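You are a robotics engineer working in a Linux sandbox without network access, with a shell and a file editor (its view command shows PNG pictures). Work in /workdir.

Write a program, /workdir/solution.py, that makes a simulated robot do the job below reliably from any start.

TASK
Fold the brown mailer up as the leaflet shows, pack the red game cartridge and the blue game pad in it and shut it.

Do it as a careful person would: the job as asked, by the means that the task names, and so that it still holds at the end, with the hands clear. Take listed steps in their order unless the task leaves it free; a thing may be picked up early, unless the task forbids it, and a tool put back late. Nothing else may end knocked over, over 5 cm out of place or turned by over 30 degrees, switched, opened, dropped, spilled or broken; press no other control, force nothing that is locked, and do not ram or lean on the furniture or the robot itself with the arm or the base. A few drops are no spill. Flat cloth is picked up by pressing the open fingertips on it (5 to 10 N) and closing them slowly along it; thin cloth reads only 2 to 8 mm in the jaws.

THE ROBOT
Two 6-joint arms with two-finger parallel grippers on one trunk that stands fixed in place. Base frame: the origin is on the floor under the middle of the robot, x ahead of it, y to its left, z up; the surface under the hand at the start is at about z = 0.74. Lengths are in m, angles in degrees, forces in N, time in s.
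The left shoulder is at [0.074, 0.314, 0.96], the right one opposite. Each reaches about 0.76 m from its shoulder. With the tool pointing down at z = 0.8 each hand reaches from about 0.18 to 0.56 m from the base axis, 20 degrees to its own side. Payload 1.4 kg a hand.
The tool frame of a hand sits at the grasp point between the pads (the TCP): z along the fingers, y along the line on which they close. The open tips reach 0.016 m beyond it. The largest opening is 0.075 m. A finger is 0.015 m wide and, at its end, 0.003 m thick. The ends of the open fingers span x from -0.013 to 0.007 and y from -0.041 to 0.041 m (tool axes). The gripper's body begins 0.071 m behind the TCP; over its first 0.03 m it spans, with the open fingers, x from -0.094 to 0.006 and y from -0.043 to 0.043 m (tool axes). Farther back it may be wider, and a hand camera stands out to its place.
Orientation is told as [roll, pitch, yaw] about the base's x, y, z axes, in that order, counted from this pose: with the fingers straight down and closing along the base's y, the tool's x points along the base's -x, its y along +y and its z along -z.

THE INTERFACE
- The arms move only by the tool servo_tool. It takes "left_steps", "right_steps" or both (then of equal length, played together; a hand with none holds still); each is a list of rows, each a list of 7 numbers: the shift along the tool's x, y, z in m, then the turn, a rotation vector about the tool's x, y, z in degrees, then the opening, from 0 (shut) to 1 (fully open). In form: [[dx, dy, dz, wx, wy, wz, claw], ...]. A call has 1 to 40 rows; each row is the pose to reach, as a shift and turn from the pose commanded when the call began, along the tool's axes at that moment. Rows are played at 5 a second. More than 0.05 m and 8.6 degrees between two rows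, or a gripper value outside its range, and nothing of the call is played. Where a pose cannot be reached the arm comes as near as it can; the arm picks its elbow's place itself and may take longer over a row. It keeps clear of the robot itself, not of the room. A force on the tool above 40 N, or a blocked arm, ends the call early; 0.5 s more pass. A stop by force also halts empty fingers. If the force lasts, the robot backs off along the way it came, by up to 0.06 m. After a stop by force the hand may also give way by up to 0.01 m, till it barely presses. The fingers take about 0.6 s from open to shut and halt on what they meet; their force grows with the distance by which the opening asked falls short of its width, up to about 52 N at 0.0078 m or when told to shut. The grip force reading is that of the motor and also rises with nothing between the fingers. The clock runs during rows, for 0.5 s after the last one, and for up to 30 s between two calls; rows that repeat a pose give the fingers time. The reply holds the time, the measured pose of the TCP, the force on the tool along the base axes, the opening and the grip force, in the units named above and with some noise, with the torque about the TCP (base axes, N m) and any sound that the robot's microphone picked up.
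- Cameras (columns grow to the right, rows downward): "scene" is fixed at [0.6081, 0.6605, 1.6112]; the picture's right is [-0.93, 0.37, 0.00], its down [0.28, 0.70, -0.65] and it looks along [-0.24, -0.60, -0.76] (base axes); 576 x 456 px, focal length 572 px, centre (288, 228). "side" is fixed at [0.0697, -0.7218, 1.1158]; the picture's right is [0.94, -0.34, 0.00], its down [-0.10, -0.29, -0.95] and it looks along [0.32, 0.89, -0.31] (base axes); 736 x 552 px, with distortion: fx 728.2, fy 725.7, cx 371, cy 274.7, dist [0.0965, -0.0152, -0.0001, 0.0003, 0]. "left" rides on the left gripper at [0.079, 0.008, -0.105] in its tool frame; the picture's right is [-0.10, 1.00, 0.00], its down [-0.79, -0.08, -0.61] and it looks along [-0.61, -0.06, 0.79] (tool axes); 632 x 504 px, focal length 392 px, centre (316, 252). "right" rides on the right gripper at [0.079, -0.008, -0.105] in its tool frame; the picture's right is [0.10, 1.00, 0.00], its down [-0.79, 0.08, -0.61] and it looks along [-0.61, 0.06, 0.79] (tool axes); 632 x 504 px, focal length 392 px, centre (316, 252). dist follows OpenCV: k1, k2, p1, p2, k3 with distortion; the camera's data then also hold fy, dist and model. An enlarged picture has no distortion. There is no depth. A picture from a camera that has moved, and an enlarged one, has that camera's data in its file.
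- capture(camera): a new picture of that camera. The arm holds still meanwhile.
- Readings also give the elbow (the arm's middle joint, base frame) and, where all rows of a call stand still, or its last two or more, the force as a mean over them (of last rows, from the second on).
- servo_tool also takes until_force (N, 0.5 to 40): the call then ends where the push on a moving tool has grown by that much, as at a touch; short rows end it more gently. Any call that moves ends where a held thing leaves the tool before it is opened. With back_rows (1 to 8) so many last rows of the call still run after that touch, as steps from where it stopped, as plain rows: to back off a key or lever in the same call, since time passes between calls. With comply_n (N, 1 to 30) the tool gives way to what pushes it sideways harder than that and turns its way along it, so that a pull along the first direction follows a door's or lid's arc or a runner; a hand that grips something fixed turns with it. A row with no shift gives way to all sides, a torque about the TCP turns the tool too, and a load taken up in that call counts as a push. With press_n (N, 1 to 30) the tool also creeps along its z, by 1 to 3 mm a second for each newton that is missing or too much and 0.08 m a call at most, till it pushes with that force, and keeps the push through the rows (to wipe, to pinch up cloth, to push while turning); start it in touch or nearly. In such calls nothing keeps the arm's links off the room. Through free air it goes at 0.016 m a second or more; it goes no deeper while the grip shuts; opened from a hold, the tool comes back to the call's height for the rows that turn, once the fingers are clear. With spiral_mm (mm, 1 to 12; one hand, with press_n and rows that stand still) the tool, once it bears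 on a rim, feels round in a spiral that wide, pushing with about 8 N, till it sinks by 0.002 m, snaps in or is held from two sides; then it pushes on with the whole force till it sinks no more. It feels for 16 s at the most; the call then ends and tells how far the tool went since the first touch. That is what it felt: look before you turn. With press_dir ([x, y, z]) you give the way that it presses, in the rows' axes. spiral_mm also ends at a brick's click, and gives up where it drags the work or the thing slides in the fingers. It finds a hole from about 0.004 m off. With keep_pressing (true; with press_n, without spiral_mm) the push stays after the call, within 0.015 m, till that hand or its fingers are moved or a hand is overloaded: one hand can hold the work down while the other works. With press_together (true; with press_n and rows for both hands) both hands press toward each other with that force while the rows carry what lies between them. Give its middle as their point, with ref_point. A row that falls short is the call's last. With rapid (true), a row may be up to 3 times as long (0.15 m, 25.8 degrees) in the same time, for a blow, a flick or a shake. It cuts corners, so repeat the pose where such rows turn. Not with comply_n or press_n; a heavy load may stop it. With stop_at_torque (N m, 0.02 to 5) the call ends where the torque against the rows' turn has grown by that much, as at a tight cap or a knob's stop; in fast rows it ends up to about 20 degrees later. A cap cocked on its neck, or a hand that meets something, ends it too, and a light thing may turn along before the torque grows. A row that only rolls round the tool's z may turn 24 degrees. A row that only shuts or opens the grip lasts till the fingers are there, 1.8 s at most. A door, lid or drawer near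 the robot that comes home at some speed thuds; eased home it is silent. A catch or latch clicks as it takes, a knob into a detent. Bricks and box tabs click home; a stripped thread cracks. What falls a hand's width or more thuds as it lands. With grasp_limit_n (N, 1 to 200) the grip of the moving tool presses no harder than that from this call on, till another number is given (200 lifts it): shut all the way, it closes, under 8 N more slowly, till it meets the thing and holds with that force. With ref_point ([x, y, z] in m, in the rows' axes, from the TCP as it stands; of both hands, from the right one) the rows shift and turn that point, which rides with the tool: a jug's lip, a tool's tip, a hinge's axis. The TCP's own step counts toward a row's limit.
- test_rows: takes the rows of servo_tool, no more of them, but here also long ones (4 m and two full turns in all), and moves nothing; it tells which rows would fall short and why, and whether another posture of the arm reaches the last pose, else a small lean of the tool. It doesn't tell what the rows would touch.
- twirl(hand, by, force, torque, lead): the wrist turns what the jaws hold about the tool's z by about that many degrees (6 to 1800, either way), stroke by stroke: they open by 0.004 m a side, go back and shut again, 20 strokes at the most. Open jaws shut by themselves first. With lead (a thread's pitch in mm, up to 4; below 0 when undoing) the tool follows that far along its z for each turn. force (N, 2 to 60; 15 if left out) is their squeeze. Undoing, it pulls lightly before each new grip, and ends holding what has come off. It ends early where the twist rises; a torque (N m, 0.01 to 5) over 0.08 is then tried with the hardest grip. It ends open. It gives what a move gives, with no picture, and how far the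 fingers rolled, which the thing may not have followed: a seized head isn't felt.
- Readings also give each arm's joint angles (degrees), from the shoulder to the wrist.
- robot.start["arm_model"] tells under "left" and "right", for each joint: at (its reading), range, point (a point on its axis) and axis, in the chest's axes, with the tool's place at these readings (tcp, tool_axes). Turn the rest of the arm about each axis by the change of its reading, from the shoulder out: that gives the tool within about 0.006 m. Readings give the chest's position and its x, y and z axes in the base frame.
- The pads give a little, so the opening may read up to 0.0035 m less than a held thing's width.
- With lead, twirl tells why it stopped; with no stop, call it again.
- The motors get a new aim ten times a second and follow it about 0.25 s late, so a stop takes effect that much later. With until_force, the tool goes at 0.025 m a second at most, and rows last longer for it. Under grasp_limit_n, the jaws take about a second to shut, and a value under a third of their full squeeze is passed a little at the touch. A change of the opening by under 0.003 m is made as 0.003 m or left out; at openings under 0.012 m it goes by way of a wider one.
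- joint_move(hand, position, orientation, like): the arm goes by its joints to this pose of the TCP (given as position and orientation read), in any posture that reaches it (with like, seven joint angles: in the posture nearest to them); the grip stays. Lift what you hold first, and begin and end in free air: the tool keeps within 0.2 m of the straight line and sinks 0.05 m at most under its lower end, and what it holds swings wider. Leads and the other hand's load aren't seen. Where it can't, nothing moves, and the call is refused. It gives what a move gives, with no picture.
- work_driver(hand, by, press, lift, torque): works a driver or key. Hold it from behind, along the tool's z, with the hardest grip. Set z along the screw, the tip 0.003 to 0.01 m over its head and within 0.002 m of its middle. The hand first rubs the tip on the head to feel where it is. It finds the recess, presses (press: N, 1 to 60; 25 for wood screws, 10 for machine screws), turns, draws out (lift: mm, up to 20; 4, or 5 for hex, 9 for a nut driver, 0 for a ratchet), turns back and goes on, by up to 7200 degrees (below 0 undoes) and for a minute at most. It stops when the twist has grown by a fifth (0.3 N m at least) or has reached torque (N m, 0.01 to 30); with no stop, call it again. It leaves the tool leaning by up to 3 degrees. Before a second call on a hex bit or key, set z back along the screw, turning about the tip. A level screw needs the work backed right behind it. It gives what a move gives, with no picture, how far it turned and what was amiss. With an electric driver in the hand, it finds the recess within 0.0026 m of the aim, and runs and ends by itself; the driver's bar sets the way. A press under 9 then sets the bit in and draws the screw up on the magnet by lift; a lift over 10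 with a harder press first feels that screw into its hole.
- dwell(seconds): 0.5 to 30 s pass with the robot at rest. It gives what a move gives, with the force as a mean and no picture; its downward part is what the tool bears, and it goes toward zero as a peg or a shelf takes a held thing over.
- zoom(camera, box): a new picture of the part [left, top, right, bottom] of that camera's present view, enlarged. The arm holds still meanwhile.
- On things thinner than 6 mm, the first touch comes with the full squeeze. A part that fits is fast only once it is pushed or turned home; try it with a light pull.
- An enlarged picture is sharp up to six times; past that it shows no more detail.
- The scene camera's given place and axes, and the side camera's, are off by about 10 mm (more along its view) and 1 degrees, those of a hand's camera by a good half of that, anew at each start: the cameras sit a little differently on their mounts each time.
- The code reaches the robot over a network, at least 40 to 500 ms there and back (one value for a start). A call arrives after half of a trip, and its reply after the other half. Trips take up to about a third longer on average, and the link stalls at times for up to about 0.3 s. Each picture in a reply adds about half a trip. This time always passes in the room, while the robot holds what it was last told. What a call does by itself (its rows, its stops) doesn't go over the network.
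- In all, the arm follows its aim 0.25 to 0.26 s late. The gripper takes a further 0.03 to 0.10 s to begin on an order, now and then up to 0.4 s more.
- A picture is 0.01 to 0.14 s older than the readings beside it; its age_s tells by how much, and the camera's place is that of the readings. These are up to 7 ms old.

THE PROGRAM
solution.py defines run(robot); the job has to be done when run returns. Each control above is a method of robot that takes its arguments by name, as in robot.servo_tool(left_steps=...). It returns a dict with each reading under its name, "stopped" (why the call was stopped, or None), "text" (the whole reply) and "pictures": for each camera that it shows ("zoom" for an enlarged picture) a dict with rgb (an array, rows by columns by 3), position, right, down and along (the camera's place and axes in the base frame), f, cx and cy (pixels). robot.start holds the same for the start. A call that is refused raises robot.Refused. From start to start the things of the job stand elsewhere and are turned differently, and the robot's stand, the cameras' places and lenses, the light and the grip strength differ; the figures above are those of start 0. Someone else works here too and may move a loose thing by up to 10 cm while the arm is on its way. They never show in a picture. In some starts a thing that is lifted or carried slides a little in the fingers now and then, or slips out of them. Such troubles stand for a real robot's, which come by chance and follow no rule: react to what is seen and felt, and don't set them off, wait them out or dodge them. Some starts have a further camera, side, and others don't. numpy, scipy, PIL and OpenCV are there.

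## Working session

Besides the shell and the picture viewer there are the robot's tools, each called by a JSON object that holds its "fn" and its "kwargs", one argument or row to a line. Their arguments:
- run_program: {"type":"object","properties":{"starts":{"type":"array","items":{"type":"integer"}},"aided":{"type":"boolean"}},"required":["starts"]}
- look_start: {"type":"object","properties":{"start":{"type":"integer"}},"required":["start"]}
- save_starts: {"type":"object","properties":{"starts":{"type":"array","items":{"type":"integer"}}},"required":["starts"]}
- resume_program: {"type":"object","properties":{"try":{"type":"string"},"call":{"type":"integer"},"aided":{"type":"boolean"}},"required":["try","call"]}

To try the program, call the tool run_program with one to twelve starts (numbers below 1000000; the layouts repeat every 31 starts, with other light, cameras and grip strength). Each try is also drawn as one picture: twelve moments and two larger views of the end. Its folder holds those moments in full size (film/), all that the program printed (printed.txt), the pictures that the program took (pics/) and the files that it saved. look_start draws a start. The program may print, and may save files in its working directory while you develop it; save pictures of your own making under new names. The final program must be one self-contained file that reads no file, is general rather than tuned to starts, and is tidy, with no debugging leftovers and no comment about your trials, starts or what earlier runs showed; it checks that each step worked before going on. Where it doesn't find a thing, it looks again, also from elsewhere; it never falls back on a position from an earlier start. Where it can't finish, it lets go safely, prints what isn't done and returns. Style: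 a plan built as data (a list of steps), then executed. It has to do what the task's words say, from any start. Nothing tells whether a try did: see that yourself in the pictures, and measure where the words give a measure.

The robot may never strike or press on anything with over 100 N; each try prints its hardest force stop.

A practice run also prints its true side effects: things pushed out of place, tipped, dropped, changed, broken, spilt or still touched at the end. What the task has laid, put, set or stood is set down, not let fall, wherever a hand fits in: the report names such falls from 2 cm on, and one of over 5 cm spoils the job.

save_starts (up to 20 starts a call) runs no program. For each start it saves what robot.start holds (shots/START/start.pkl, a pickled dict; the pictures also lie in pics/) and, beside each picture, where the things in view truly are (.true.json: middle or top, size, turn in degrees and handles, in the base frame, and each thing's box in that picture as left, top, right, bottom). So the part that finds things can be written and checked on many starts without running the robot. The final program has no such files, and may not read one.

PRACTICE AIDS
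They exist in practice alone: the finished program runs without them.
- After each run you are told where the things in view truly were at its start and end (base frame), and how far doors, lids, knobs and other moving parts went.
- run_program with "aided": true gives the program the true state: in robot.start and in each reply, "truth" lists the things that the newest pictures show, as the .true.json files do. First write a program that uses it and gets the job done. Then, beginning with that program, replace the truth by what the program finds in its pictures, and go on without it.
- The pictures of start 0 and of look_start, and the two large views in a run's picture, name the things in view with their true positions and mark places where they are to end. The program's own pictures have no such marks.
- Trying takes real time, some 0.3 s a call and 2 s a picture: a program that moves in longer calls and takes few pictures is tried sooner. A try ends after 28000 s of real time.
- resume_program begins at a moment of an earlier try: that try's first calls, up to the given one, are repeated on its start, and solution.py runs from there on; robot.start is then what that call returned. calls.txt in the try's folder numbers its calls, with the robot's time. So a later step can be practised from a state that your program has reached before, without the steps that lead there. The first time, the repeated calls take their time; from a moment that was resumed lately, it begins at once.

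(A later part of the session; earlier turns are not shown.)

```bash
cd /workdir && cat src/d_belief.py src/e_hands.py
```

```text
from c_see import *

# ---------------------------------------------------------------- what is known of the mailer and the arms

POSE, ANGLES, PLAY = slice(0, 6), slice(6, 22), slice(22, 28)
ARM = {"left": slice(28, 45), "right": slice(45, 62)}
ARM_SPREAD = [1.5, 1.0, 1.0, 2.5, 2.5, 2.5, 2, 2, 2, 0.3, 0.3, 0.6, 0.6, 0.6, 0.15, 0.15, 0.15]
JOINT_SAG = np.array([0, 0.04, 0.12, 0.35, 0.6, 0.6])
FITS = 0.65


def crease_index(crease):
    return ANGLES.start + CREASES.index(crease)


def gravity_sag(hand, q):
    """How far the arm's own weight bends each joint beyond its reading."""
    frames = arm_frames(hand, q)
    spots = np.array([f[:3, 3] for f in frames[2:5]] + [place(frames[6], (-30, 0, -80))]) / 1000
    weights = np.outer([10.5, 6.4, 3.9, 6.9], (0, 0, -1))
    return JOINT_SAG * [np.cross(spots - f[:3, 3] / 1000, weights)[max(j - 2, 0) + (j > 1) - (j == 5):].sum(0) @ f[:3, axis]
                        for j, (f, (_, axis)) in enumerate(zip(frames, LINKS))]


class Belief:
    """Mean and covariance of the mailer's pose, its crease angles and the errors of both arms."""

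    def __init__(self, mounts):
        self.mounts, self.nudged = mounts, None
        self.scans = {}  # dev
        self.x = np.zeros(62)
        self.cov = np.diag(np.r_[np.zeros(28), ARM_SPREAD, ARM_SPREAD] ** 2)

    def mailer(self, x=None):
        p = (self.x if x is None else x)[POSE]
        return shift(p[0], p[1], TABLE + p[3]) @ spin(2, p[2]) @ spin(0, p[4]) @ spin(1, p[5])

    def angle(self, crease):
        return self.x[crease_index(crease)]

    def doubt(self, crease):
        return np.sqrt(np.diag(self.cov)[crease_index(crease)])

    def _base_error(self, hand, x):
        return arm_base(hand) @ motion([*x[ARM[hand]][6:11], 0]) @ inverse(arm_base(hand))

    def true_tool(self, hand, reading):
        q = joints_for(hand, reading)[0]
        return self._tool(hand, q + gravity_sag(hand, q), self.x)

    def _tool(self, hand, q, x):
        return self._base_error(hand, x) @ arm_frames(hand, q + x[ARM[hand]][:6] + x[PLAY])[-1]

    def _camera(self, hand, q, x):
        return self._tool(hand, q, x) @ self.mounts[hand] @ motion(x[ARM[hand]][11:])

    def command_for(self, hand, tool):
        """The reading at which the tool truly has this pose, and the room to the arm's limits there."""
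        q = joints_for(hand, inverse(self._base_error(hand, self.x)) @ tool)[0]
        reading = arm_frames(hand, q - gravity_sag(hand, q) - self.x[ARM[hand]][:6])[-1]
        return reading, min(joints_for(hand, reading)[1], joints_for(hand, tool)[1])

    def loosen(self, index, spread, value=None):
        """Forget what was known of one number."""
        self.cov[index, :] = self.cov[:, index] = 0
        self.cov[index, index] = spread ** 2
        if value is not None:
            self.x[index] = value

    def expect(self, crease, angle, spread):
        self.loosen(crease_index(crease), spread, angle)

    def put(self, pose, distance, angle):
        """Forget where the mailer was: it lies about at this place and heading."""
        for index, (value, spread) in enumerate(zip(pose, (distance, distance, angle))):
            self.loosen(index, spread, value)

    def jostle(self, distance, angle, bend=1.0):
        """The mailer may have shifted, turned and bent by about this much."""
        self.cov[:22, :22] += np.diag(np.r_[distance, distance, angle, 0, 0, 0, [bend] * len(CREASES)] ** 2)

    def _views(self, hand, q, x):
        """Poses that take each panel from the flat blank into the camera's frame."""
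        return inverse(self._camera(hand, q, x)) @ self.mailer(x) @ panel_frames(x[ANGLES])

    def worth(self, picture, camera, hidden, wanted):
        """How well a picture from this camera pose would tell the wanted numbers of the state."""
        views = inverse(camera) @ self.mailer() @ panel_frames(self.x[ANGLES])
        rims = rims_in_view(picture, views, self.x[ANGLES], hidden, np.arange(0, len(RIM_PANEL), 3))
        if len(rims) < 20:
            return -np.inf
        if self.nudged is None or (self.nudged[0] != self.x).any():
            self.nudged = self.x.copy(), np.array([self.mailer(x) @ panel_frames(x[ANGLES]) for x in self.x + 0.01 * np.eye(62)[:22]])
        edges = edges_of(picture, rims, views, silhouette(picture, views))
        jac = edge_slopes(picture, edges, inverse(camera) @ self.nudged[1])
        information = jac.T * (edges.share * np.where(edges.outer, 0.03, np.where(RIM_BEYOND[rims] < 0, 0.006, 0.003))) @ jac
        spread = np.maximum(np.diag(self.cov)[:22], 1e-4)
        spread[wanted] = np.maximum(spread[wanted], 25)
        return -np.log(np.diag(np.linalg.inv(information + np.diag(1 / spread)))[wanted] + 0.3).mean()

    def see(self, view, hand, reading, doubtful=()):
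        """Fit the mailer to a view of a hand's camera; doubtful creases are tried at every angle.

        Gives the share of the outline that fits, or None if too little shows. A poor fit changes nothing."""
        q = joints_for(hand, reading)[0]
        q = q + gravity_sag(hand, q)
        for index in range(PLAY.start, PLAY.stop):
            self.loosen(index, 0.15, 0.0)
        before, guess = (self.x.copy(), self.cov.copy()), self.x.copy()
        if doubtful:
            sure = np.flatnonzero(~np.isin(RIM_PANEL, sum(map(carried_by, doubtful), [])))
            guess = self._fit(view, hand, q, guess, sure, (10, 5, 2.5, 0))[0]
            for crease in doubtful:
                index = crease_index(crease)
                guess[index] = self._best_angle(view, hand, q, guess, crease)
                self.expect(crease, guess[index], 3)
        x, cov, quality = self._fit(view, hand, q, guess, np.arange(len(RIM_PANEL)), (2.5, 0, 0, 0) if doubtful else (10, 5, 2.5, 0, 0, 0))
        self.x, self.cov = (x, cov) if quality and quality > FITS else before
        self.x[PLAY] = 0
        return quality

    def _best_angle(self, view, hand, q, x, crease):
        """The angle of a crease at which its panels best explain the brown and the edges of the picture."""
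        index, x, scores = crease_index(crease), x.copy(), []
        own = np.flatnonzero(np.isin(RIM_PANEL, carried_by(crease)))
        angles, card = np.arange(-40, 141, 2.5), cv2.resize(view.card, None, fx=0.5, fy=0.5, interpolation=cv2.INTER_AREA)
        for x[index] in angles:
            views = self._views(hand, q, x)
            rims = rims_in_view(view.picture, views, x[ANGLES], view.hidden, own)
            score = (silhouette(view.picture, views, 2) * card).sum() / 40
            if len(rims):
                edges = edges_of(view.picture, rims, views)
                score += edges.share @ (edge_strength(view, edges, np.arange(-2, 2.1, 0.5)).max(1) - 0.45)
            scores.append(score)
        unlikely = np.minimum((angles - self.x[index]) ** 2 / (self.cov[index, index] + 4), 10)
        self.scans[crease] = angles, np.array(scores), unlikely  # dev
        return angles[np.argmax(scores - unlikely)]

    def _fit(self, view, hand, q, guess, rims, blurs):
        """Mean, covariance and quality after these rims are laid on the picture's edges, from coarse to fine."""
        values, vectors = np.linalg.eigh(self.cov)
        vectors, sizes = vectors[:, values > 1e-8], np.sqrt(values[values > 1e-8])
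        root, z = vectors * sizes, (guess - self.x) @ vectors / sizes
        own = np.r_[0:28, ARM[hand]]
        own = own[np.diag(self.cov)[own] > 1e-8]
        for blur in blurs:
            x = self.x + root @ z
            views = self._views(hand, q, x)
            shown = rims_in_view(view.picture, views, x[ANGLES], view.hidden, rims)
            edges = len(shown) and edges_of(view.picture, shown, views, silhouette(view.picture, views))
            if not edges or edges.outer.sum() < 15:
                return guess, self.cov, None
            jac = edge_slopes(view.picture, edges, np.array([self._views(hand, q, x + 0.01 * np.eye(62)[i]) for i in own])) @ root[own]
            reach = 4 if not blur else int(min(7 * blur, 3 * norm(jac).max()) + 4)
            offsets = np.arange(-reach, reach + 0.01, 0.5)
            outline = outline_strength(view, edges, offsets, max(2 * blur, 3))
            if blur:
                z = self._scan(z, jac[edges.outer], (outline * edges.share[:, None])[edges.outer], offsets, blur)
            else:
                strength = edge_strength(view, edges, offsets) * np.where(edges.outer[:, None], np.clip(2 * outline, 0, 1), 0.6)
                z, information, found = self._settle(z, jac, strength, edges.share, offsets)
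        self.last = dict(edges=edges, found=found, rims=shown, views=self._views(hand, q, self.x + root @ z))  # dev
        return self.x + root @ z, root @ np.linalg.solve(information, root.T), found[edges.outer].mean()

    @staticmethod
    def _scan(z, jac, strength, offsets, blur):
        """Search along the ways in which the picture can differ most from what is expected."""
        ways = [way for way in np.linalg.eigh(jac.T @ jac)[1].T[::-1][:12] if np.percentile(abs(jac @ way), 98) > 0.4 * blur]
        rows, step = np.arange(len(jac)), np.zeros_like(z)
        for way in ways * 3:
            span = min(3.5, offsets[-1] / np.percentile(abs(jac @ way), 98))
            tried = step + np.linspace(-span, span, 41)[:, None] * way
            index = np.clip(np.round((tried @ jac.T - offsets[0]) * 2), 0, len(offsets) - 1).astype(int)
            step = tried[np.argmax(strength[rows, index].sum(1) - 0.5 * ((z + tried) ** 2).sum(1))]
        return z + step

    @staticmethod
    def _settle(z, jac, strength, share, offsets):
        """Least squares on the nearest edge to each rim point."""
        inner = strength[:, 1:-1]
        peaks = (inner >= strength[:, :-2]) & (inner > strength[:, 2:])
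        best = np.argmax(inner * peaks * np.exp(-(offsets[1:-1] / 2.5) ** 2), axis=1) + 1
        rows = np.arange(len(best))
        before, top, after = (strength[rows, best + k] for k in (-1, 0, 1))
        miss = offsets[best] + 0.25 * np.clip((before - after) / (before - 2 * top + after - 1e-9), -1, 1)
        step = np.zeros_like(z)
        for _ in range(4):
            weight = peaks[rows, best - 1] * (top > 0.15) * top * share / (1 + ((miss - jac @ step) / 1.5) ** 2) ** 2 / 2.5 ** 2
            information = jac.T * weight @ jac + np.eye(len(z))
            step = np.linalg.solve(information, jac.T * weight @ miss - z)
        return z + step, information, (weight > 0) & (abs(miss - jac @ step) < 2)
from d_belief import *

# ---------------------------------------------------------------- moving the hands

OPEN = 75.0
TIP = 16.0
# A finger in slices: place along the tool's z, how far it reaches along -x, and its thickness.
FINGER = [(14.5, -6, 3), (8, -12, 4), (0, -20, 5.5), (-10, -29, 7), (-22, -40, 12), (-36, -62, 17), (-50, -97, 22)]


STIFFNESS = np.radians([80, 80, 80, 10, 10, 10]) * 1000

# A point of a hand's path: its pose, its opening (None: as before) and the force that its tips are to exert there.
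Stop = namedtuple("Stop", "pose grip push", defaults=(None, (0, 0, 0)))


class Trouble(Exception):
    """A step cannot be done."""


def tip_levers(hand, q):
    """For each joint, the torque that balances a unit force of the tips along x, y and z."""
    frames = arm_frames(hand, q)
    tips = place(frames[-1], (0, 0, TIP))
    return np.array([np.cross(f[:3, axis], tips - f[:3, 3]) for f, (_, axis) in zip(frames, LINKS)])


def pushing(hand, command, force):
    """The command at which the soft joints hold the tips at this place against a force."""
    q = joints_for(hand, command)[0]
    return arm_frames(hand, q + tip_levers(hand, q) @ force * (1 / STIFFNESS + JOINT_SAG / 1000))[-1]


def _hand_balls():
    finger = [(x, t / 2, z, t / 2) for z, far, t in FINGER
              for x in np.linspace(6 - t / 2, far + t / 2, 2 + int(-far / 16))]
    body = [(x, y, -74, 13) for x in np.linspace(-86, -6, 5) for y in (-31, -15.5, 0, 15.5, 31)]
    body += [(-46, 0, z, 31) for z in (-112, -140, -166)]
    body += [(x, 0, -125, 12) for x in (0, 25, 50)] + [(85, 0, -120, 20)]
    return np.array(finger), np.array(body, float)


FINGER_BALLS, BODY_BALLS = _hand_balls()


def robot_balls(hand, tool, opening):
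    """Balls (x, y, z, radius) that stand for a hand and its arm."""
    finger = FINGER_BALLS + (0, opening / 2, 0, 0)
    balls = np.vstack([finger, finger * (1, -1, 1, 1), BODY_BALLS])
    balls[:, :3] = place(tool, balls[:, :3])
    frames = arm_frames(hand, joints_for(hand, tool)[0])
    elbow, wrist = place(frames[2], (0, 0, 60)), frames[3][:3, 3]
    arm = np.c_[np.vstack([np.linspace(elbow, wrist, 6), frames[4][:3, 3]]), (40, 40, 42, 46, 54, 60, 56)]
    return np.vstack([balls, arm])


def hand_mask(picture, mount, opening):
    """The part of its camera's picture that a hand covers."""
    slices = [[(x, opening / 2 + y, z) for x in (6, far) for y in (0, t)] for z, far, t in [(TIP, -6, 3), *FINGER]]
    parts = [np.array(a + b) * (1, side, 1) for a, b in zip(slices, slices[1:]) for side in (1, -1)]
    mask = np.zeros(picture["rgb"].shape[:2], np.uint8)
    for part in parts + [[(x, y, z) for x in (-5, -98) for y in (-45, 45) for z in (-58, -85)]]:
        cv2.fillConvexPoly(mask, cv2.convexHull(np.int32(pixels(picture, place(inverse(mount), part)))), 1)
    return grown(mask, 6)


def stand_gap(balls):
    """Least distance of balls from the robot's stand, a beam with a post under each shoulder."""
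    x, y, z, radius = balls.T
    beam = np.hypot(np.maximum(x - 170, 0), np.maximum(z - 870, 0))
    post = np.hypot(np.maximum(np.hypot(x - 60, abs(y) - 300) - 60, 0), np.maximum(z - 1020, 0))
    return (np.minimum(beam, post) - radius).min()


def _panel_sides():
    sides = np.tile([0, 0, 1e3], (len(PANELS), 16, 1))
    for i, (*_, outline) in enumerate(PANELS.values()):
        hull = cv2.convexHull(np.float32(outline))[:, 0]
        out = unit(np.roll(hull, -1, 0) - hull)[:, ::-1] * (1, -1)
        sides[i, :len(hull)] = np.c_[out, (out * hull).sum(1)]
    return sides


PANEL_SIDES = _panel_sides()


def panel_gaps(balls, panels):
    """Least distance of balls from each of the panels, which are given by their poses."""
    local = np.einsum("pji,pnj->pni", panels[:, :3, :3], balls[None, :, :3] - panels[:, None, :3, 3])
    beside = (np.einsum("pni,pki->pnk", local[..., :2], PANEL_SIDES[..., :2]) - PANEL_SIDES[:, None, :, 2]).max(2)
    return (np.hypot(np.maximum(beside, 0), local[..., 2]) - np.minimum(balls[:, 3], 42) - CARD / 2).min(1)


def ball_gap(a, b):
    return (norm(a[:, None, :3] - b[None, :, :3]) - a[:, None, 3] - b[None, :, 3]).min()


class Hands:
    """Moves the hands to true poses: the errors that the belief knows of are taken out of each command."""

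    def __init__(self, robot, belief):
        self.robot, self.belief, self.reply, self.clicks = robot, belief, robot.start, 0
        self.sent = {hand: read_pose(self.reply, hand) for hand in HANDS}
        self.grip = {hand: min(self.opening(hand), OPEN) for hand in HANDS}

    def opening(self, hand):
        return self.reply[hand + "_opening"] * 1000

    def reading(self, hand):
        return read_pose(self.reply, hand)

    def pose(self, hand):
        return self.belief.true_tool(hand, self.reading(hand))

    def bearing(self, hand):
        """The true pose of a hand that pushes on something, and the force of its tips."""
        q = joints_for(hand, self.reading(hand))[0]
        torques = (joints_for(hand, self.sent[hand])[0] - q) * STIFFNESS
        trust = 1 / np.array([4, 4, 4, 1, 1, 1])
        force = np.linalg.lstsq(tip_levers(hand, q) * trust[:, None], torques * trust, rcond=None)[0]
        return self.belief.true_tool(hand, arm_frames(hand, q - torques * JOINT_SAG / 1000)[-1]), force

    def aim(self, hand):
        return self.belief.true_tool(hand, self.sent[hand])

    def balls(self, hand):
        return robot_balls(hand, self.pose(hand), self.opening(hand))

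    def room(self, hand, pose):
        """How far a pose is from the arm's limits and from the robot's stand."""
        return min(self.belief.command_for(hand, pose)[1], stand_gap(robot_balls(hand, pose, 50)))

    def _commands(self, hand, stops):
        """The commanded pose and opening for each of the stops; a stop is a pose or a Stop."""
        commands, grip = [], self.grip[hand]
        for stop in stops:
            pose, opening, push = stop if isinstance(stop, Stop) else Stop(stop)
            grip = grip if opening is None else opening
            command, room = self.belief.command_for(hand, pose)
            command = pushing(hand, command, push)
            if min(room, joints_for(hand, command)[1]) < 0:
                raise Trouble(f"the {hand} hand cannot reach {np.round(pose[:3, 3])}")
            commands.append((command, grip))
        return commands

    def _rows(self, hand, commands, pace):
        """The way through commands in short steps."""
        rows, last, grip = [], self.sent[hand], self.grip[hand]
        for command, opening in commands:
            way = twist(inverse(last) @ command)
            count = int(max(norm(way[:3]) / pace, norm(way[3:]) / min(7.5, pace / 2), abs(opening - grip) / (2.5 * pace))) + 1
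            rows += [(between(last, command, k / count), grip + (opening - grip) * k / count) for k in range(1, count + 1)]
            last, grip = command, opening
        return rows

    def move(self, paths, pace=12.0, rest=1, **options):
        """Play paths for one hand or both; pace is in mm a row. Card that slips from the fingers does not end them."""
        commands = {hand: self._commands(hand, stops) for hand, stops in paths.items()}
        for _ in range(4):
            commands = self._play({hand: self._rows(hand, way, pace) for hand, way in commands.items()}, rest, options)
            if not commands:
                return
        raise Trouble("the fingers keep losing their hold")

    def _play(self, rows, rest, options):
        """Send rows to the robot. Gives what is left of them, for both hands, if the fingers lost hold of something."""
        count = max(map(len, rows.values())) + rest
        rows = {hand: (r + r[-1:] * count)[:count] for hand, r in rows.items()}
        for first in range(0, count, 40):
            steps = {hand + "_steps": [[*(twist(inverse(self.sent[hand]) @ command) / (1e3, 1e3, 1e3, 1, 1, 1)).tolist(),
                                        float(np.clip(grip / OPEN, 0, 1))] for command, grip in r[first:first + 40]]
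                     for hand, r in rows.items()}
            self.hear(self.robot.servo_tool(**steps, **options))
            stopped = self.reply["stopped"]
            if stopped:
                done = min(first + int((re.findall(r"row (\d+)", stopped) or [1])[0]), count) - 1
                left = {hand: rows[hand][done:] if hand in rows else [(self.sent[hand], self.grip[hand])] for hand in HANDS}
                self.sent = {hand: self.reading(hand) for hand in HANDS}
                self.grip = {hand: left[hand][0][1] for hand in HANDS}
                if "left the tool" not in stopped:
                    raise Trouble(stopped.split(";")[0])
                return left
            for hand, r in rows.items():
                self.sent[hand], self.grip[hand] = r[first:first + 40][-1]
            astray = [hand for hand in rows if hand + " hand out of reach" in self.reply["text"]
                      and norm((self._motor_aim(hand) - self.sent[hand])[:3, 3]) > 20]
            for hand in astray:
                self.sent[hand] = self._motor_aim(hand)
            if astray:
                raise Trouble(f"the {astray[0]} arm was in its own way")
        return None

    def hear(self, reply):
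        self.reply = reply
        self.clicks += "click" in reply["text"]

    def wait(self, seconds):
        self.hear(self.robot.dwell(seconds=seconds))

    def _motor_aim(self, hand):
        """The command that the motors really follow, told by their torques; the robot may have cut a move short."""
        q = joints_for(hand, self.reading(hand))[0]
        frames = arm_frames(hand, q)
        force, torque = np.array(self.reply[hand + "_contact_force"]), np.array(self.reply[hand + "_ft_torque"]) * 1000
        torques = [(np.cross((frames[-1] - f)[:3, 3], force) + torque) @ f[:3, axis] for f, (_, axis) in zip(frames, LINKS)]
        return arm_frames(hand, q - torques / STIFFNESS)[-1]

    def go(self, hand, *stops, **options):
        self.move({hand: stops}, **options)

    def set_grip(self, hand, opening, **options):
        self.go(hand, Stop(self.aim(hand), opening), **{"pace": 30, "rest": 3, **options})

    def settle(self, hand, pose, within=1.0, tries=3, most=25.0):
        """Lead the command past the pose until the soft arm has really got there."""
        for _ in range(tries):
            now, aim = self.pose(hand), self.aim(hand)
            if norm(pose[:3, 3] - now[:3, 3]) < within and norm(twist(inverse(now) @ pose)[3:]) < within:
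                return
            lead = aim[:3, 3] - now[:3, 3]
            aim[:3, :3] = pose[:3, :3] @ now[:3, :3].T @ aim[:3, :3]
            aim[:3, 3] = pose[:3, 3] + lead * min(1, most / (norm(lead) + 1e-6))
            self.go(hand, aim)

    def lead(self, hand, pose):
        """The shift and turn by which the command runs ahead of a pose that the hand has got to."""
        return self.aim(hand) @ inverse(pose)

    def snap(self, camera):
        return self.robot.capture(camera=camera)["pictures"][camera]
```

```bash
cd /workdir && cat src/f_job.py
```

```text
from e_hands import *

# ---------------------------------------------------------------- the job

ALONG_PANEL = np.array([[0, 0, -1, 0], [1, 0, 0, 0], [0, -1, 0, 0], [0, 0, 0, 1.0]])


def upright(spot, yaw=0.0, lean=0.0, toward=0.0):
    """Tool with its tips at a spot, fingers down, its body leaning toward a compass direction."""
    return shift(*spot) @ spin(2, toward) @ spin(1, lean) @ spin(2, yaw - toward) @ DOWN @ shift(z=-TIP)


def standing_by(hand):
    return upright((300, 330 * SIDE[hand], TABLE + 170))


def beside(crease, x, z, slope, camera, pitch=0.0, opening=0.0):
    """Tool with its outer fingertip at (x, z) of a crease's frame and its fingers rising from there at a slope.

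    The camera is on the +y or -y side of that frame, and pitch leans the hand toward the camera."""
    return (crease @ shift(x, 0, z) @ spin(1, -slope) @ ALONG_PANEL @ spin(2, 90 - 90 * camera)
            @ spin(1, -pitch) @ shift(0, -camera * opening / 2, -TIP))


def pointing(tips, back, camera):
    """Tool with its tips at a spot, its body in one direction from there and its camera about in another."""
    z = -unit(np.asarray(back, float))
    y = unit(np.cross(z, camera))
    pose = shift(*tips)
    pose[:3, :3] = np.c_[np.cross(y, z), y, z]
    return pose @ shift(z=-TIP)


def polar(radius, angle, outside=0.0):
    """A point of a panel that is folded by an angle, or that far outside of it, in the crease's frame."""
    return radius * cos(angle) + outside * sin(angle), radius * sin(angle) - outside * cos(angle)


class Shifted(Exception):
    """The mailer is not where the step took it to be."""


class Job:
    def __init__(self, robot):
        self.robot, self.casts, self.edge = robot, {}, 165.0
        self.hold, self.worker = None, "left"
        start = robot.start
        self.belief = Belief({hand: fit_mount(start["pictures"][hand], hand, start[hand + "_opening"] * 1000)[0]
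                              for hand in HANDS})
        self.hands = Hands(robot, self.belief)

    # ------------------------------------------------------------ places

    def panels(self, **changed):
        angles = [changed.get(crease, self.belief.angle(crease)) for crease in CREASES]
        return self.belief.mailer() @ panel_frames(angles)

    def crease(self, name, along=0.0, **changed):
        """Frame on a crease: x out along the unfolded panel, z to the inside; along is a place on the flat blank."""
        parent, (x, y), axis, _ = PANELS[name]
        origin = (along, y) if axis[0] else (x, along)
        return self.panels(**changed)[PANEL[parent]] @ shift(*origin) @ spin(2, atan2(axis[0], -axis[1]))

    def spot(self, x, y, z=0.0):
        return place(self.belief.mailer(), (x, y, z))

    def heading(self):
        return self.belief.x[2]

    @staticmethod
    def near_side(crease):
        """Which side of a crease's frame is toward the robot."""
        return -np.sign(crease[0, 1])

    def gap(self, hand, pose, opening, other=None, panels=None):
        """How far a hand at this pose keeps from the table, the leaflet behind it, the mailer and the other arm."""
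        balls = robot_balls(hand, pose, opening)
        other = self.hands.balls(OTHER[hand]) if other is None else other
        x, y, z, radius = (balls - (self.edge + 385, 0, TABLE, 0)).T
        return min((z - radius).min() - 8, (np.maximum(0.3 * z - x, abs(y) - 330) - radius).min(), ball_gap(balls, other),
                   panel_gaps(balls, self.panels() if panels is None else panels).min())

    # ------------------------------------------------------------ travelling

    def travel(self, hand, goal, opening=None):
        """Through free air to a pose, after the other hand has made way if it is free."""
        other = OTHER[hand]
        if not (self.hold and self.hold.hand == other):
            passing = [robot_balls(hand, pose, OPEN) for pose in self._leg(hand, self.hands.aim(hand), goal)]
            if ball_gap(np.vstack(passing), self.hands.balls(other)) < 70:
                self.go_round(other, standing_by(other))
        self.go_round(hand, goal, opening)

    def go_round(self, hand, goal, opening=None):
        """Through free air to a pose, by the shortest way that keeps clear."""
        ends = [Stop(self.hands.aim(hand), self.hands.grip[hand]), Stop(goal, self.hands.grip[hand] if opening is None else opening)]
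        other, panels = self.hands.balls(OTHER[hand]), self.panels()
        end_gaps = [self.gap(hand, pose, grip, other, panels) for pose, grip, _ in ends]
        end_room = min(1, *(self.hands.room(hand, end.pose) for end in ends))

        def spare(pose, grip, _):
            need = min(18, *(gap + 0.25 * norm(pose[:3, 3] - end.pose[:3, 3]) for gap, end in zip(end_gaps, ends)))
            return self.gap(hand, pose, grip, other, panels) - need if self.hands.room(hand, pose) >= end_room else -99

        nodes = ends + [Stop(way, grip) for pose, grip, _ in ends for far in (30, 80) for way in (pose @ shift(z=-far), shift(z=far) @ pose)]
        for count, slack in ((0, 2), (40, 2), (120, 10)):
            nodes = nodes[:10] + [node for node in self._waypoints(hand, ends, count) if spare(*node) > -slack]
            path = self._route(hand, nodes, lambda stop: spare(*stop) > -slack)
            if path:
                self.hands.go(hand, *path, pace=35)
                return
        raise Trouble(f"no free way for the {hand} hand")

    @staticmethod
    def _waypoints(hand, ends, count):
        """Poses scattered over the room between and above two ends."""
        chance = np.random.default_rng(0)
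        for _ in range(count):
            part = chance.uniform()
            pose = arm_frames(hand, sum(w * joints_for(hand, end.pose)[0] for w, end in zip((1 - part, part), ends)))[-1]
            spot = ends[0].pose[:3, 3] * (1 - part) + ends[1].pose[:3, 3] * part + chance.uniform((-130, -110, 10), (60, 110, 190))
            pose = spin(2, joints_for(hand, pose)[0][0]) @ spin(1, chance.uniform(-45, 5)) @ spin(2, -joints_for(hand, pose)[0][0]) @ pose
            pose[:3, 3] = spot
            yield Stop(pose, ends[1].grip)

    def _route(self, hand, nodes, clear):
        """The shortest clear chain of legs from the first node to the second."""
        cost = np.array([[25 + norm(twist(inverse(a.pose) @ b.pose) * (1, 1, 1, 2, 2, 2)) for b in nodes] for a in nodes])
        legs = {}
        for _ in range(150):
            length, before = dijkstra(cost, indices=0, return_predecessors=True)
            if np.isinf(length[1]):
                break
            chain = [1]
            while chain[0]:
                chain.insert(0, before[chain[0]])
            for a, b in zip(chain, chain[1:]):
                if (a, b) not in legs:
                    poses = self._leg(hand, nodes[a].pose, nodes[b].pose)
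                    legs[a, b] = list(map(Stop, poses, np.linspace(nodes[a].grip, nodes[b].grip, len(poses) + 1)[1:]))
                    if not all(map(clear, legs[a, b][::-1])):
                        cost[a, b] = np.inf
                        break
            else:
                return [stop for leg in zip(chain, chain[1:]) for stop in legs[leg]]
        return None

    @staticmethod
    def _leg(hand, a, b):
        """Poses from a to b: the tips on a straight line, the hand turning as its joints would."""
        (qa, _), (qb, _) = joints_for(hand, a), joints_for(hand, b)
        count = int(np.ceil(max(norm(b[:3, 3] - a[:3, 3]) / 25, norm(twist(inverse(a) @ b)[3:]) / 6) - 1e-3))
        poses = []
        for part in np.arange(1, count + 1) / max(count, 1):
            pose = arm_frames(hand, qa + (qb - qa) * part)[-1]
            pose[:3, 3] = a[:3, 3] + (b[:3, 3] - a[:3, 3]) * part
            poses.append(pose)
        return poses[:-1] + [b]

    def stand_by(self, hand):
        self.travel(hand, standing_by(hand))

    # ------------------------------------------------------------ looking

    def camera(self, hand, pose=None):
        return (self.hands.pose(hand) if pose is None else pose) @ self.belief.mounts[hand]

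    def view(self, camera):
        picture, hands = self.hands.snap(camera), self.hands
        if camera in HANDS:
            pose = self.camera(camera)
            arms = (ball_mask(picture, pose, hands.balls(OTHER[camera]), 8)
                    | hand_mask(picture, self.belief.mounts[camera], hands.opening(camera)))
        else:
            pose = camera_pose(picture)
            arms = ball_mask(picture, pose, np.vstack([hands.balls(hand) for hand in HANDS]), 8)
        return View(picture, pose, self.casts.setdefault(camera, colour_cast(picture)), arms)

    def glance(self, hand, doubtful=()):
        """Take a picture from where the hand is and fit the mailer to it."""
        return self.belief.see(self.view(hand), hand, self.hands.reading(hand), doubtful)

    def viewpoints(self, hand, target, distances=(220, 280)):
        """Poses of the tool from which its camera has a target in the free, upper part of its picture."""
        toward_base = atan2(*(arm_base(hand)[:3, 3] - target)[1::-1])
        to_tool = spin(0, -13) @ inverse(self.belief.mounts[hand])
        for distance in distances:
            for rise, count in ((80, 6), (60, 10), (42, 12), (25, 12)):
                for bearing in toward_base + np.arange(count) * 360 / count:
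                    for roll in (0, 50, -50):
                        pose = (shift(*target) @ spin(2, bearing) @ spin(1, -rise) @ shift(distance) @ spin(1, -90)
                                @ spin(2, -90 + roll) @ to_tool)
                        if self.hands.room(hand, pose) > 6:
                            yield pose

    def overlook(self, hand, target, distance=340):
        """A view of a place from as steeply above it as the arm can get."""
        for pose in self.viewpoints(hand, np.array(target), (distance,)):
            if self.gap(hand, pose, OPEN, robot_balls(OTHER[hand], standing_by(OTHER[hand]), OPEN)) > 25:
                self.travel(hand, pose, OPEN)
                break
        return self.view(hand)

    def overviews(self, hands):
        """Views of the whole table, one after the other."""
        yield self.view("scene")
        for hand in hands:
            for x, y in ((400, 290), (400, 90), (580, 290), (580, 90), (400, 450)):
                yield self.overlook(hand, (x, y * SIDE[hand], TABLE))
            self.stand_by(hand)
            yield self.view("scene")

    def find_mailer(self):
        for hand in HANDS:
            self.stand_by(hand)
        for view in self.overviews(HANDS):
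            pose = view.find_mailer(panel_frames(self.belief.x[ANGLES]), range(0, 360, 20))
            if pose is not None:
                self.belief.put(pose, 20, 3)
                return
        raise Trouble("the mailer is nowhere to be seen")

    def take_viewpoint(self, hand, creases, unlike):
        """Go where the named creases, or else the mailer's place, show best; not near the places of earlier pictures."""
        wanted = [crease_index(crease) for crease in creases] or [0, 1, 2]
        panels, other = self.panels(), self.hands.balls(OTHER[hand])
        target = np.mean([place(panels[PANEL[name]], CORNERS[PANEL[name]].mean(0)) for name in creases or ["base"]], 0)
        lens, now, best = self.robot.start["pictures"][hand], self.hands.aim(hand), []
        own = hand_mask(lens, self.belief.mounts[hand], OPEN)
        for pose in self.viewpoints(hand, target):
            camera = self.camera(hand, pose)
            if self.gap(hand, pose, OPEN, other, panels) > 25 and all(norm(camera[:3, 3] - spot) > 90 for spot in unlike):
                effort = norm(joints_for(hand, pose)[0] - joints_for(hand, now)[0]) / 400
                best.append((self.belief.worth(lens, camera, own | ball_mask(lens, camera, other, 8), wanted) - effort, pose))
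        if not best:
            raise Trouble("there is no place to look from")
        self.travel(hand, max(best, key=lambda view: view[0])[1], OPEN)

    def look(self, hand, creases=(), unlike=()):
        """Look at the mailer until a picture fits, doubting more each time. Gives the place of the camera."""
        unlike = list(unlike)
        for attempt in range(4):
            if attempt == 2 and not self.hold:
                self.find_mailer()
            elif attempt:
                self.belief.jostle(12, 5, 4)
            self.take_viewpoint(hand, creases, unlike)
            unlike.append(self.camera(hand)[:3, 3])
            if (self.glance(hand, creases if attempt < 3 else CREASES) or 0) > FITS:
                return unlike[-1]
        raise Trouble("the mailer does not look as it should")

    def check(self, wanted):
        """Make sure that creases are folded to within their ranges; a doubtful picture calls for another."""
        hand, places, failed = OTHER[self.hold.hand] if self.hold else self.worker, [], False
        for _ in range(3):
            places.append(self.look(hand, list(wanted), places))
            wrong = [name for name, (least, most) in wanted.items() if not least <= self.belief.angle(name) <= most]
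            if wrong and failed:
                break
            if not wrong and all(self.belief.doubt(name) < 2.4 for name in wanted):
                return
            failed = bool(wrong)
        if wrong:
            raise Trouble(f"the {wrong[0]} stands at {self.belief.angle(wrong[0]):.0f} degrees")

    def survey(self):
        """Find the table's edge and the mailer, and learn the errors of both arms from it."""
        edges = []
        for hand in HANDS:
            self.stand_by(hand)
        for hand in HANDS:
            self.travel(hand, upright((250, 210 * SIDE[hand], TABLE + 220)), OPEN)
            edges.append(self.view(hand).table_edge())
        self.edge = max(edges)
        self.find_mailer()
        for hand in HANDS:
            self.look(hand, unlike=[self.look(hand)])
            self.stand_by(hand)
```

```bash
cd /workdir && cat src/g_fold.py
```

```text
from f_job import *

# ---------------------------------------------------------------- folding

Hold = namedtuple("Hold", "hand pose force pinch")
OUTWARD = {"left": -1, "right": 1}


def rest_angle(peak):
    """Where a crease comes back to after it was held at a peak angle for some seconds."""
    return 0.63 * (peak - 11.5)


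def down(pose, force, grip=None):
    return Stop(pose, grip, (0, 0, -force))


class Folder(Job):
    home, leeway = None, 2.0

    # ------------------------------------------------------------ holding the mailer

    def arrive(self, hand, pose, opening):
        """Travel exactly to a pose near the mailer, and see from there that it has not moved."""
        self.worker, was = hand, self.belief.mailer()
        self.travel(hand, pose, opening)
        self.hands.settle(hand, pose, 1.5)
        self.belief.jostle(1.5, 0.5, 0.5)
        quality = self.glance(hand)
        if quality is not None and quality <= FITS:
            self.look(hand)
        if norm((self.belief.mailer() @ inverse(was) @ pose - pose)[:3, 3]) > self.leeway:
            raise Shifted
        if quality is not None and quality <= FITS:
            self.travel(hand, pose, opening)
            self.hands.settle(hand, pose, 1.5)

    def approach(self, hand, pose, opening, away=None):
        """Arrive short of a pose, and go on to it."""
        self.arrive(hand, pose @ shift(z=-40) if away is None else shift(*away) @ pose, opening)
        self.hands.go(hand, pose, pace=8)

    def roomiest(self, hand, choices, poses):
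        """The choice whose poses keep the arm farthest from its limits."""
        return max(choices, key=lambda choice: min(self.hands.room(hand, pose) for pose in poses(choice)))

    def press(self, hand, spot, yaw, lean, toward, opening, force):
        """Hold the mailer down with the fingertips at a spot of its own frame."""
        pose = upright(spot, yaw, lean, toward)
        lowest = place(pose, [(x, y * (opening / 2 + 3), TIP) for x in (-6, 6) for y in (-1, 1)])[:, 2].min()
        pose = self.belief.mailer() @ shift(z=spot[2] - lowest) @ pose
        self.approach(hand, shift(z=4) @ pose, opening, (0, 0, 16))
        self.hands.go(hand, down(pose, force), pace=20, rest=0)
        self.hold = Hold(hand, pose, force, False)

    def press_flat(self, panel, x, y, yaw, lean, toward, opening, force):
        """The same on the blank as it lies across, by the hand that is far from a panel; x counts away from the robot."""
        hand = OTHER[self.hand_at(panel)]
        if cos(self.heading()) < 0:
            x, yaw, toward = -x, 180 - yaw, 180 - toward
        self.press(hand, (x, y, CARD), yaw, lean, toward, opening, force)

    def pinch(self, hand, pose, thickness=CARD):
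        """Shut the fingers on card."""
        self.hands.go(hand, Stop(pose, 0), pace=5, rest=3)
        self.hold = Hold(hand, pose, 0, True)
        if not thickness / 2.5 < self.hands.opening(hand) < thickness + 4:
            raise Trouble(f"the {hand} hand missed the card")

    def wall_grip(self, wall, along, radius, angle, camera, pitch, slope=66):
        return beside(self.crease(wall, along), *polar(radius, angle), max(angle, slope), camera, pitch)

    def hold_wall(self, hand, wall, along, radius, pitch, upright_at=89):
        """Hold the front or the back wall upright by its end, and the mailer down with it."""
        side = OUTWARD[hand]
        grip = lambda angle: self.wall_grip(wall, along * side, radius, angle, side, pitch)
        angle = self.belief.angle(wall)
        self.approach(hand, grip(angle), 24)
        self.hands.settle(hand, grip(angle), 1.5)
        self.pinch(hand, grip(angle))
        self.hands.go(hand, down(grip(upright_at), 8), pace=8)
        self.hold = Hold(hand, grip(upright_at), 8, True)
        self.belief.expect(wall, upright_at, 1)
        self.note(hand, "holds")  # dev

    def hold_side(self, side):
        """Hold the mailer by a side wall that is finished."""
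        crease = self.crease(side + " outer wall", -12)
        grip = beside(crease, -3.4, 36, 90, self.near_side(crease), 30)
        self.approach(side, grip, 30)
        self.hands.settle(side, grip, 1.5)
        self.pinch(side, grip, 9.5)
        self.hands.go(side, down(grip, 8), pace=8)
        self.hold = Hold(side, grip, 8, True)
        self.note(side, "holds")  # dev

    def let_go(self):
        if self.hold:
            hand, pose, _, pinch = self.hold
            self.hold = None
            self.hands.go(hand, pose, pace=25, rest=0)
            if pinch:
                self.hands.set_grip(hand, 30)
            self.hands.go(hand, pose @ shift(z=-45), pace=20, rest=0)

    def sweep(self, hand, crease, path, start, end, push, most, step, tip=(0, 0, TIP), inward=0.0):
        """Lead a fingertip round a crease, pushing as hard as the panel has resisted so far."""
        angle = start
        for _ in range(int((end - start) / step) + 5):
            goal = min(angle + step, end)
            self.hands.go(hand, *[Stop(path(a), None, crease[:3, :3] @ np.insert(polar(-inward * (a < 65), a, -push), 1, 0))
                                  for a in np.linspace(angle, goal, 4)[1:]], pace=9, rest=0)
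            pose, force = self.hands.bearing(hand)
            x, _, z = place(inverse(crease) @ pose, tip)
            angle = goal + wrap(atan2(z, x) - goal)
            force = force @ crease[:3, :3]
            push = np.clip(force[2] * cos(angle) - force[0] * sin(angle) + 0.3 * (goal - angle > 3), 0, most)
            self.note(hand, f"sweep {goal:.0f}", crease, tip)  # dev
            if angle > end - 2.5:
                break
        return angle

    # ------------------------------------------------------------ the blank lies across

    def hand_at(self, panel):
        """The hand on whose side a panel lies."""
        return "left" if PANELS[panel][1][1] * cos(self.heading()) > 0 else "right"

    def fold_flat(self, name, along, reach, peak, seconds):
        """Pry a panel off the table by its edge with the pad of one finger, then push it over from below."""
        hand, hands, (holder, held, weight, _) = OTHER[self.hold.hand], self.hands, self.hold
        crease, opening, edge = self.crease(name, along * np.sign(cos(self.heading()))), 30, reach - 1
        camera = self.near_side(crease)
        tip = (0, camera * opening / 2, TIP)
        at = lambda x, z, slope: beside(crease, x, z, slope, camera, 0, opening)
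        force = lambda x, z: crease[:3, :3] @ (x, 0, z)
        over = lambda a: at(*polar(reach - np.interp(a, (0, 30, 60), (2, 8, 13)), a), np.interp(a, (65, 125), (72, 50)))
        seat = lambda slope: [at(edge + 11, 3, slope), Stop(at(edge + 5, -1, slope), None, force(0, -2)),
                              Stop(at(edge, -1, slope), None, force(-2, -5))]
        brace = lambda against: [Stop(held, None, force(against, -weight))]
        self.approach(hand, at(edge + 13, 10, 81), opening, (0, 0, 6))
        hands.move({hand: [*seat(81), Stop(at(edge, -1, 81), None, force(-10, -5))], holder: brace(6)}, pace=7, rest=0)
        self.note(hand, "seat", crease, tip)  # dev
        hands.go(hand, *[Stop(at(*polar(edge, a, 1), 81), None, force(*polar(-min(10 + 0.4 * a, 14), a, -min(0.45 * a, 6))))
                         for a in (1, 8, 16, 26, 36)], pace=9, rest=0)
        self.note(hand, "lift", crease, tip)  # dev
        hands.move({hand: [at(*polar(edge + 2, 36), 81), at(edge + 18, 30, 81), at(edge + 18, 12, 72), *seat(72)[:2],
                           Stop(over(1), None, force(-4, 0))], holder: brace(3)}, pace=10, rest=0)
        self.note(hand, "again", crease, tip)  # dev
        reached = self.sweep(hand, crease, over, 1, peak, 4, 20, 22, tip, 3)
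        self.hands.wait(seconds)
        clear = rest_angle(reached) - 15
        hands.move({hand: [*map(over, np.linspace(reached, clear, 6)), shift(z=35) @ over(clear)], holder: brace(0)}, pace=14, rest=0)
        self.let_go()
        self.belief.expect(name, rest_angle(reached), 8)
        self.belief.jostle(2, 1)

    def bend_front(self):
        """Bend the front wall so far over that it stays upright."""
        hand, peak, camera = self.hand_at("back"), 154, self.near_side(self.crease("front"))
        along = -22 * np.sign(cos(self.heading()))
        pitch = self.roomiest(hand, range(10, 41, 5), lambda p: [self.wall_grip("front", along, 36, a, camera, p) for a in (75, peak)])
        grip = lambda angle: self.wall_grip("front", along, 36, angle, camera, pitch, 75)
        angle = self.belief.angle("front")
        self.approach(hand, grip(angle), 32)
        self.hands.settle(hand, grip(angle), 1.5)
        self.pinch(hand, grip(max(angle, 75)))
        self.hands.go(hand, *[down(grip(a), np.interp(a, (90, 132, 154), (3, 5, 12))) for a in np.linspace(85, peak, 11)], pace=6)
        self.hands.wait(7)
        self.note(hand, "held", self.crease("front", along))  # dev
        self.hands.go(hand, *map(grip, np.linspace(peak, 92, 6)))
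        self.hold = self.hold._replace(pose=grip(92))
        self.let_go()
        self.belief.expect("front", rest_angle(peak), 4)
        for side in HANDS:
            self.belief.expect(side + " front ear", -15, 10)
        self.belief.jostle(5, 3)

    def raise_back(self):
        """Lift the lid by its flap, and the back wall with it."""
        hand, crease = self.hand_at("back"), self.crease("back")
        at = lambda x, z, slope=34: beside(crease, x, z, slope, self.near_side(crease))
        over = lambda a: at(*polar(np.interp(a, (2, 14), (182, 179)), a), np.interp(a, (5, 90), (34, 50)))
        self.approach(hand, at(198, 11), 0, crease[:3, :3] @ (17, 0, 13))
        self.hands.go(hand, at(182, 6), *[Stop(over(a), None, (0, 0, 1.2)) for a in (4, 7, 11, 16, 22)], pace=8, rest=0)
        self.sweep(hand, crease, over, 22, 101, 1.2, 3, 28)
        self.hands.wait(6)
        self.hands.go(hand, *map(over, np.linspace(101, 45, 6)), over(45) @ shift(z=-50), pace=20, rest=0)
        self.let_go()
        self.belief.expect("back", 46, 6)
        self.belief.expect("lid", 1, 2)
        self.belief.jostle(2, 1)

    # ------------------------------------------------------------ moving the mailer

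    def across(self):
        """Where the flat blank is worked on: its length across the robot, turned the nearer way."""
        return np.array([max(360, self.edge + 70), 0, 180 * round(self.heading() / 180)])

    def lay_across(self):
        self.home = self.across()
        self.bring_home(12, 4)

    def turn_to_robot(self):
        self.home = np.array([np.clip(self.edge + 65, 375, 455), 8, -90])
        self.bring_home(12, 4)

    def bring_home(self, distance=35, angle=12):
        """Move the mailer to where it is worked on, if it lies farther from there than this."""
        for _ in range(5):
            start = self.belief.x[:3].copy()
            goal = start if self.home is None else np.r_[self.home[:2], start[2] + wrap(self.home[2] - start[2])]
            if norm(goal[:2] - start[:2]) < distance and abs(goal[2] - start[2]) < angle:
                return
            self.let_go()
            (self.drag if self.belief.angle("front") < 45 else self.lead_by_front)(start, goal)
            self.look(self.worker)
        raise Trouble("the mailer cannot be brought into place")

    def drag_paths(self, start, goal):
        """For both hands, poses that slide the flat blank toward a goal; it turns as far as the arms reach."""
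        stances = [(28, 110), (28, 135), (40, 135), (40, 160), (52, 150), (60, 165)]
        for turn in (1, 0.6, 0.3, 0):
            way, paths = np.linspace(start, start + (goal - start) * (1, 1, turn), 10), {}
            for hand, side in SIDE.items():
                spot = place(spin(2, -way[:, 2].mean()), (0, 85 * side, 0))
                for lean, toward in stances[::-1]:
                    path = [upright(place(lying(*pose), spot), 0, lean, toward * side) for pose in way]
                    if all(self.hands.room(hand, shift(z=z) @ pose) > 4 for pose in path[::3] for z in (-9, 25)):
                        paths[hand] = path
            if len(paths) == 2:
                return paths, way[:, 2].mean()
        raise Trouble("the mailer is out of reach")

    def drag(self, start, goal):
        """Slide the flat blank with the shut fingertips of both hands."""
        hands, (paths, heading) = self.hands, self.drag_paths(start, goal)
        self.travel("right", shift(z=25) @ paths["right"][0], 0)
        self.hold = Hold("right", shift(z=25) @ paths["right"][0], 0, False)
        self.arrive("left", shift(z=25) @ paths["left"][0], 0)
        self.hold = None
        hands.move({hand: [shift(z=6) @ path[0], shift(z=-9) @ path[0]] for hand, path in paths.items()}, pace=6)
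        touch = {hand: place(hands.pose(hand), (0, 0, TIP)) - place(path[0], (0, 0, TIP)) for hand, path in paths.items()}
        hands.move({hand: [shift(z=-9) @ pose for pose in path] for hand, path in paths.items()}, pace=8)
        tips = lambda: {hand: place(hands.pose(hand), (0, 0, TIP)) - touch[hand] for hand in HANDS}
        lags = {hand: (place(paths[hand][-1], (0, 0, TIP)) - tip)[:2] for hand, tip in tips().items()}
        hands.move({hand: [shift(*np.clip(lags[hand], -20, 20), -9) @ paths[hand][-1]] for hand in HANDS}, pace=6)
        left, right = tips().values()
        self.note("left", f"dragged {lags} {(left + right) / 2}")  # dev
        hands.move({hand: [hands.pose(hand), shift(z=40) @ hands.pose(hand)] for hand in HANDS})
        self.belief.put((*(left + right)[:2] / 2, heading + atan2(*(left - right)[1::-1]) - 90), 10, 4)
        self.stand_by("right")

    def lead_by_front(self, start, goal):
        """Take the mailer by its front wall and slide it along."""
        way = np.linspace(start, goal, 10)
        hand = "left" if cos(way[:, 2].mean()) > 0 else "right"
        grip = self.wall_grip("front", 0, 36, self.belief.angle("front"), OUTWARD[hand], 20)
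        self.approach(hand, grip, 24)
        self.pinch(hand, grip)
        held = inverse(self.belief.mailer()) @ self.hands.pose(hand)
        self.hands.go(hand, *[lying(*pose) @ held for pose in way])
        self.hands.settle(hand, lying(*way[-1]) @ held, 2)
        mailer = self.hands.pose(hand) @ inverse(held)
        self.belief.put((*mailer[:2, 3], atan2(mailer[1, 0], mailer[0, 0])), 4, 2)
        self.hold = self.hold._replace(pose=self.hands.aim(hand))
        self.let_go()

    # ------------------------------------------------------------ the front faces the robot

    def bend_back(self, hand):
        """Take the back wall by its ear and bend it far over."""
        side, peak = OUTWARD[hand], 130
        grip = lambda angle, along=104: self.wall_grip("back", along * side, 35, angle, side, -32)
        angle = self.belief.angle("back")
        angle = max(angle, (angle + 66) / 2 - 2)
        self.approach(hand, grip(angle), 32, (grip(angle, 146) - grip(angle))[:3, 3])
        self.hands.settle(hand, grip(angle), 1.5)
        self.pinch(hand, grip(max(angle, 66)))
        self.hands.go(hand, *[down(grip(a), 2) for a in np.linspace(max(angle, 66), peak, 9)], pace=10)
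        self.note(hand, "bent")  # dev
        self.hands.wait(6)
        self.hands.go(hand, *map(grip, np.linspace(peak, 76, 6)))
        self.hold = self.hold._replace(pose=grip(76))
        self.let_go()
        self.belief.expect("back", rest_angle(peak), 4)
        self.belief.jostle(5, 3)

    def tab_pose(self, name, angle, radius, height, stance, **changed):
        """Shut fingers behind a tab on the side of an upright panel. Their stance is the bearing and the size
        of their lean and the bearing of the camera, all counted like the tab's angle."""
        parent, (x, _), _, _ = PANELS[name]
        panel, hinge = self.panels(**changed)[PANEL[parent]], PANELS[parent][1][1]
        out, up, inward = panel[:3, 0] * np.sign(x), panel[:3, 1] * np.sign(hinge), panel[:3, 2]
        toward = lambda a: cos(a) * out + sin(a) * inward
        bearing, lean, camera = (np.interp(angle, (0, 140), ends) for ends in zip(*stance))
        return pointing(place(panel, (x, hinge + np.sign(hinge) * height, 0)) + radius * toward(angle),
                        cos(lean) * up + sin(lean) * toward(bearing), toward(camera))

    def fold_ear(self, side, wall):
        name, peak = f"{side} {wall} ear", 124
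        stance = {"back": ((28, 54, 92), (72, 50, 140)), "front": ((15, 32, -10), (43, 31, 15))}[wall]
        over = lambda a, radius=31, height=36: self.tab_pose(name, a, radius, height, stance)
        behind = min(self.belief.angle(name), 40) - 19
        self.approach(side, over(behind, 40), 0, (over(behind + 5, 62, 50) - over(behind, 40))[:3, 3])
        crease = self.crease(name, np.sign(PANELS[wall][1][1]) * 85)
        self.note(side, "behind", crease)  # dev
        self.sweep(side, crease, over, behind, peak, 1.8, 3, 40)
        self.hands.wait(4)
        self.hands.go(side, *map(over, np.linspace(peak, 55, 5)), over(55, 40, 80), pace=16, rest=0)
        self.belief.expect(name, rest_angle(peak + 14), 8)
        self.note(side, "ear")  # dev

    def astride(self, side, z, opening, x=CARD / 2, slope=90, force=(0, 0)):
        """The open fingers over a side wall, with the outer tip at (x, z) of the outer wall's crease."""
        crease = self.crease(side + " outer wall", -14)
        pose = beside(crease, x, z, slope, self.near_side(crease), np.interp(z, (25, 60), (26, 38)), opening)
        return Stop(pose, opening, crease[:3, :3] @ (force[0], 0, force[1]))

    def raise_side(self, side):
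        """Tip the mailer, slip a finger under one side and lift that side upright."""
        hands, (holder, held, weight, _) = self.hands, self.hold
        crease = self.crease(side + " outer wall", -14)
        far_edge = crease @ shift(-166.6, 0, -CARD / 2)
        tipped = lambda angle, force: down(far_edge @ spin(1, -angle) @ inverse(far_edge) @ held, force)
        at = lambda x, z, slope=35, pitch=0: beside(crease, x, z, slope, self.near_side(crease), pitch)
        over = lambda a: at(*polar(98, a, 3), np.interp(a, (20, 92), (35, 70)), np.interp(a, (20, 80), (0, 38)))
        self.arrive(side, at(150, 30), 0)
        hands.go(holder, *[tipped(a, 2) for a in (0, 5, 10)], pace=6)
        self.note(side, "tipped", crease)  # dev
        hands.go(side, at(130, 11), over(6), pace=8)
        hands.move({holder: [tipped(10, 2), tipped(5, 2), tipped(0, 3), tipped(0, weight)],
                    side: [down(over(a), -1) for a in (12, 18, 24, 30)]}, pace=6, rest=0)
        self.note(side, "lifted", crease)  # dev
        self.sweep(side, crease, over, 30, 92, 1.1, 2, 32)

    def curl_side(self, side):
        """With one finger outside the outer wall, the other leads the inner wall over and down."""
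        def curl(angle):
            x, z = np.array((0, 58)) + polar(6.7, 90 + angle / 2) + polar(34, 90 + angle, 3)
            opening = max(np.interp(angle, (10, 60), (0, 1)) * (np.interp(angle, (110, 150), (12, CARD / 2)) - x), 0)
            force = np.array(polar(0, 90 + angle, -2.6)) * (np.interp(angle, (110, 150), (1, 0)), 1)
            return self.astride(side, z, opening, x + opening, np.interp(angle, (0, 50), (70, 90)), force)

        self.hands.go(side, *map(curl, range(10, 160, 10)), pace=5, rest=0)
        self.note(side, "curled", self.crease(side + " outer wall", -14))  # dev

    def squeeze_side(self, side):
        """Slowly squeeze the double wall near its foot, so that the tab finds its slot."""
        hands = self.hands
        hands.go(side, self.astride(side, 14, 27))
        hands.settle(side, self.astride(side, 14, 27).pose, 1.5)
        clicks = hands.clicks
        hands.go(side, *[self.astride(side, 14, opening) for opening in (20, 20, 20, 16.5, 16.5, 16.5, 13)], pace=2, rest=2)
        self.note(side, "squeezed")  # dev
        for opening in (9.5, 13, 5, 13):
            if hands.clicks == clicks:
                hands.go(side, self.astride(side, 14, max(opening, 9.5))._replace(grip=opening), pace=2, rest=5)
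                self.note(side, f"squeeze {opening}")  # dev
        hands.go(side, self.astride(side, 14, 16, 3.5), self.astride(side, 14, 22, 6), pace=2, rest=0)
        hands.go(side, self.astride(side, 80, 22, 6), rest=0)
        self.note(side, "up")  # dev

    def fold_side(self, side):
        """Raise a side, roll it over the ears and lock its tab."""
        clicks = self.hands.clicks
        self.raise_side(side)
        self.curl_side(side)
        self.squeeze_side(side)
        self.press_top(side)
        if self.hands.clicks == clicks:
            raise Trouble(f"the {side} tab did not click")

    def press_top(self, side):
        """Push the top of a double wall down till its tab is home."""
        top = lambda z, force=0: self.astride(side, z, 0, -4.5, force=(0, -force))
        self.hands.go(side, top(80), top(66))
        self.hands.settle(side, top(66).pose, 1.5)
        self.hands.go(side, top(61, 4), top(61, 14), rest=4)
        self.note(side, "pressed")  # dev
        self.hands.go(side, top(61), top(90), pace=20)
        for crease in ("outer wall", "wall top", "inner wall", "front ear", "back ear"):
            self.belief.expect(f"{side} {crease}", 90, 3)
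```

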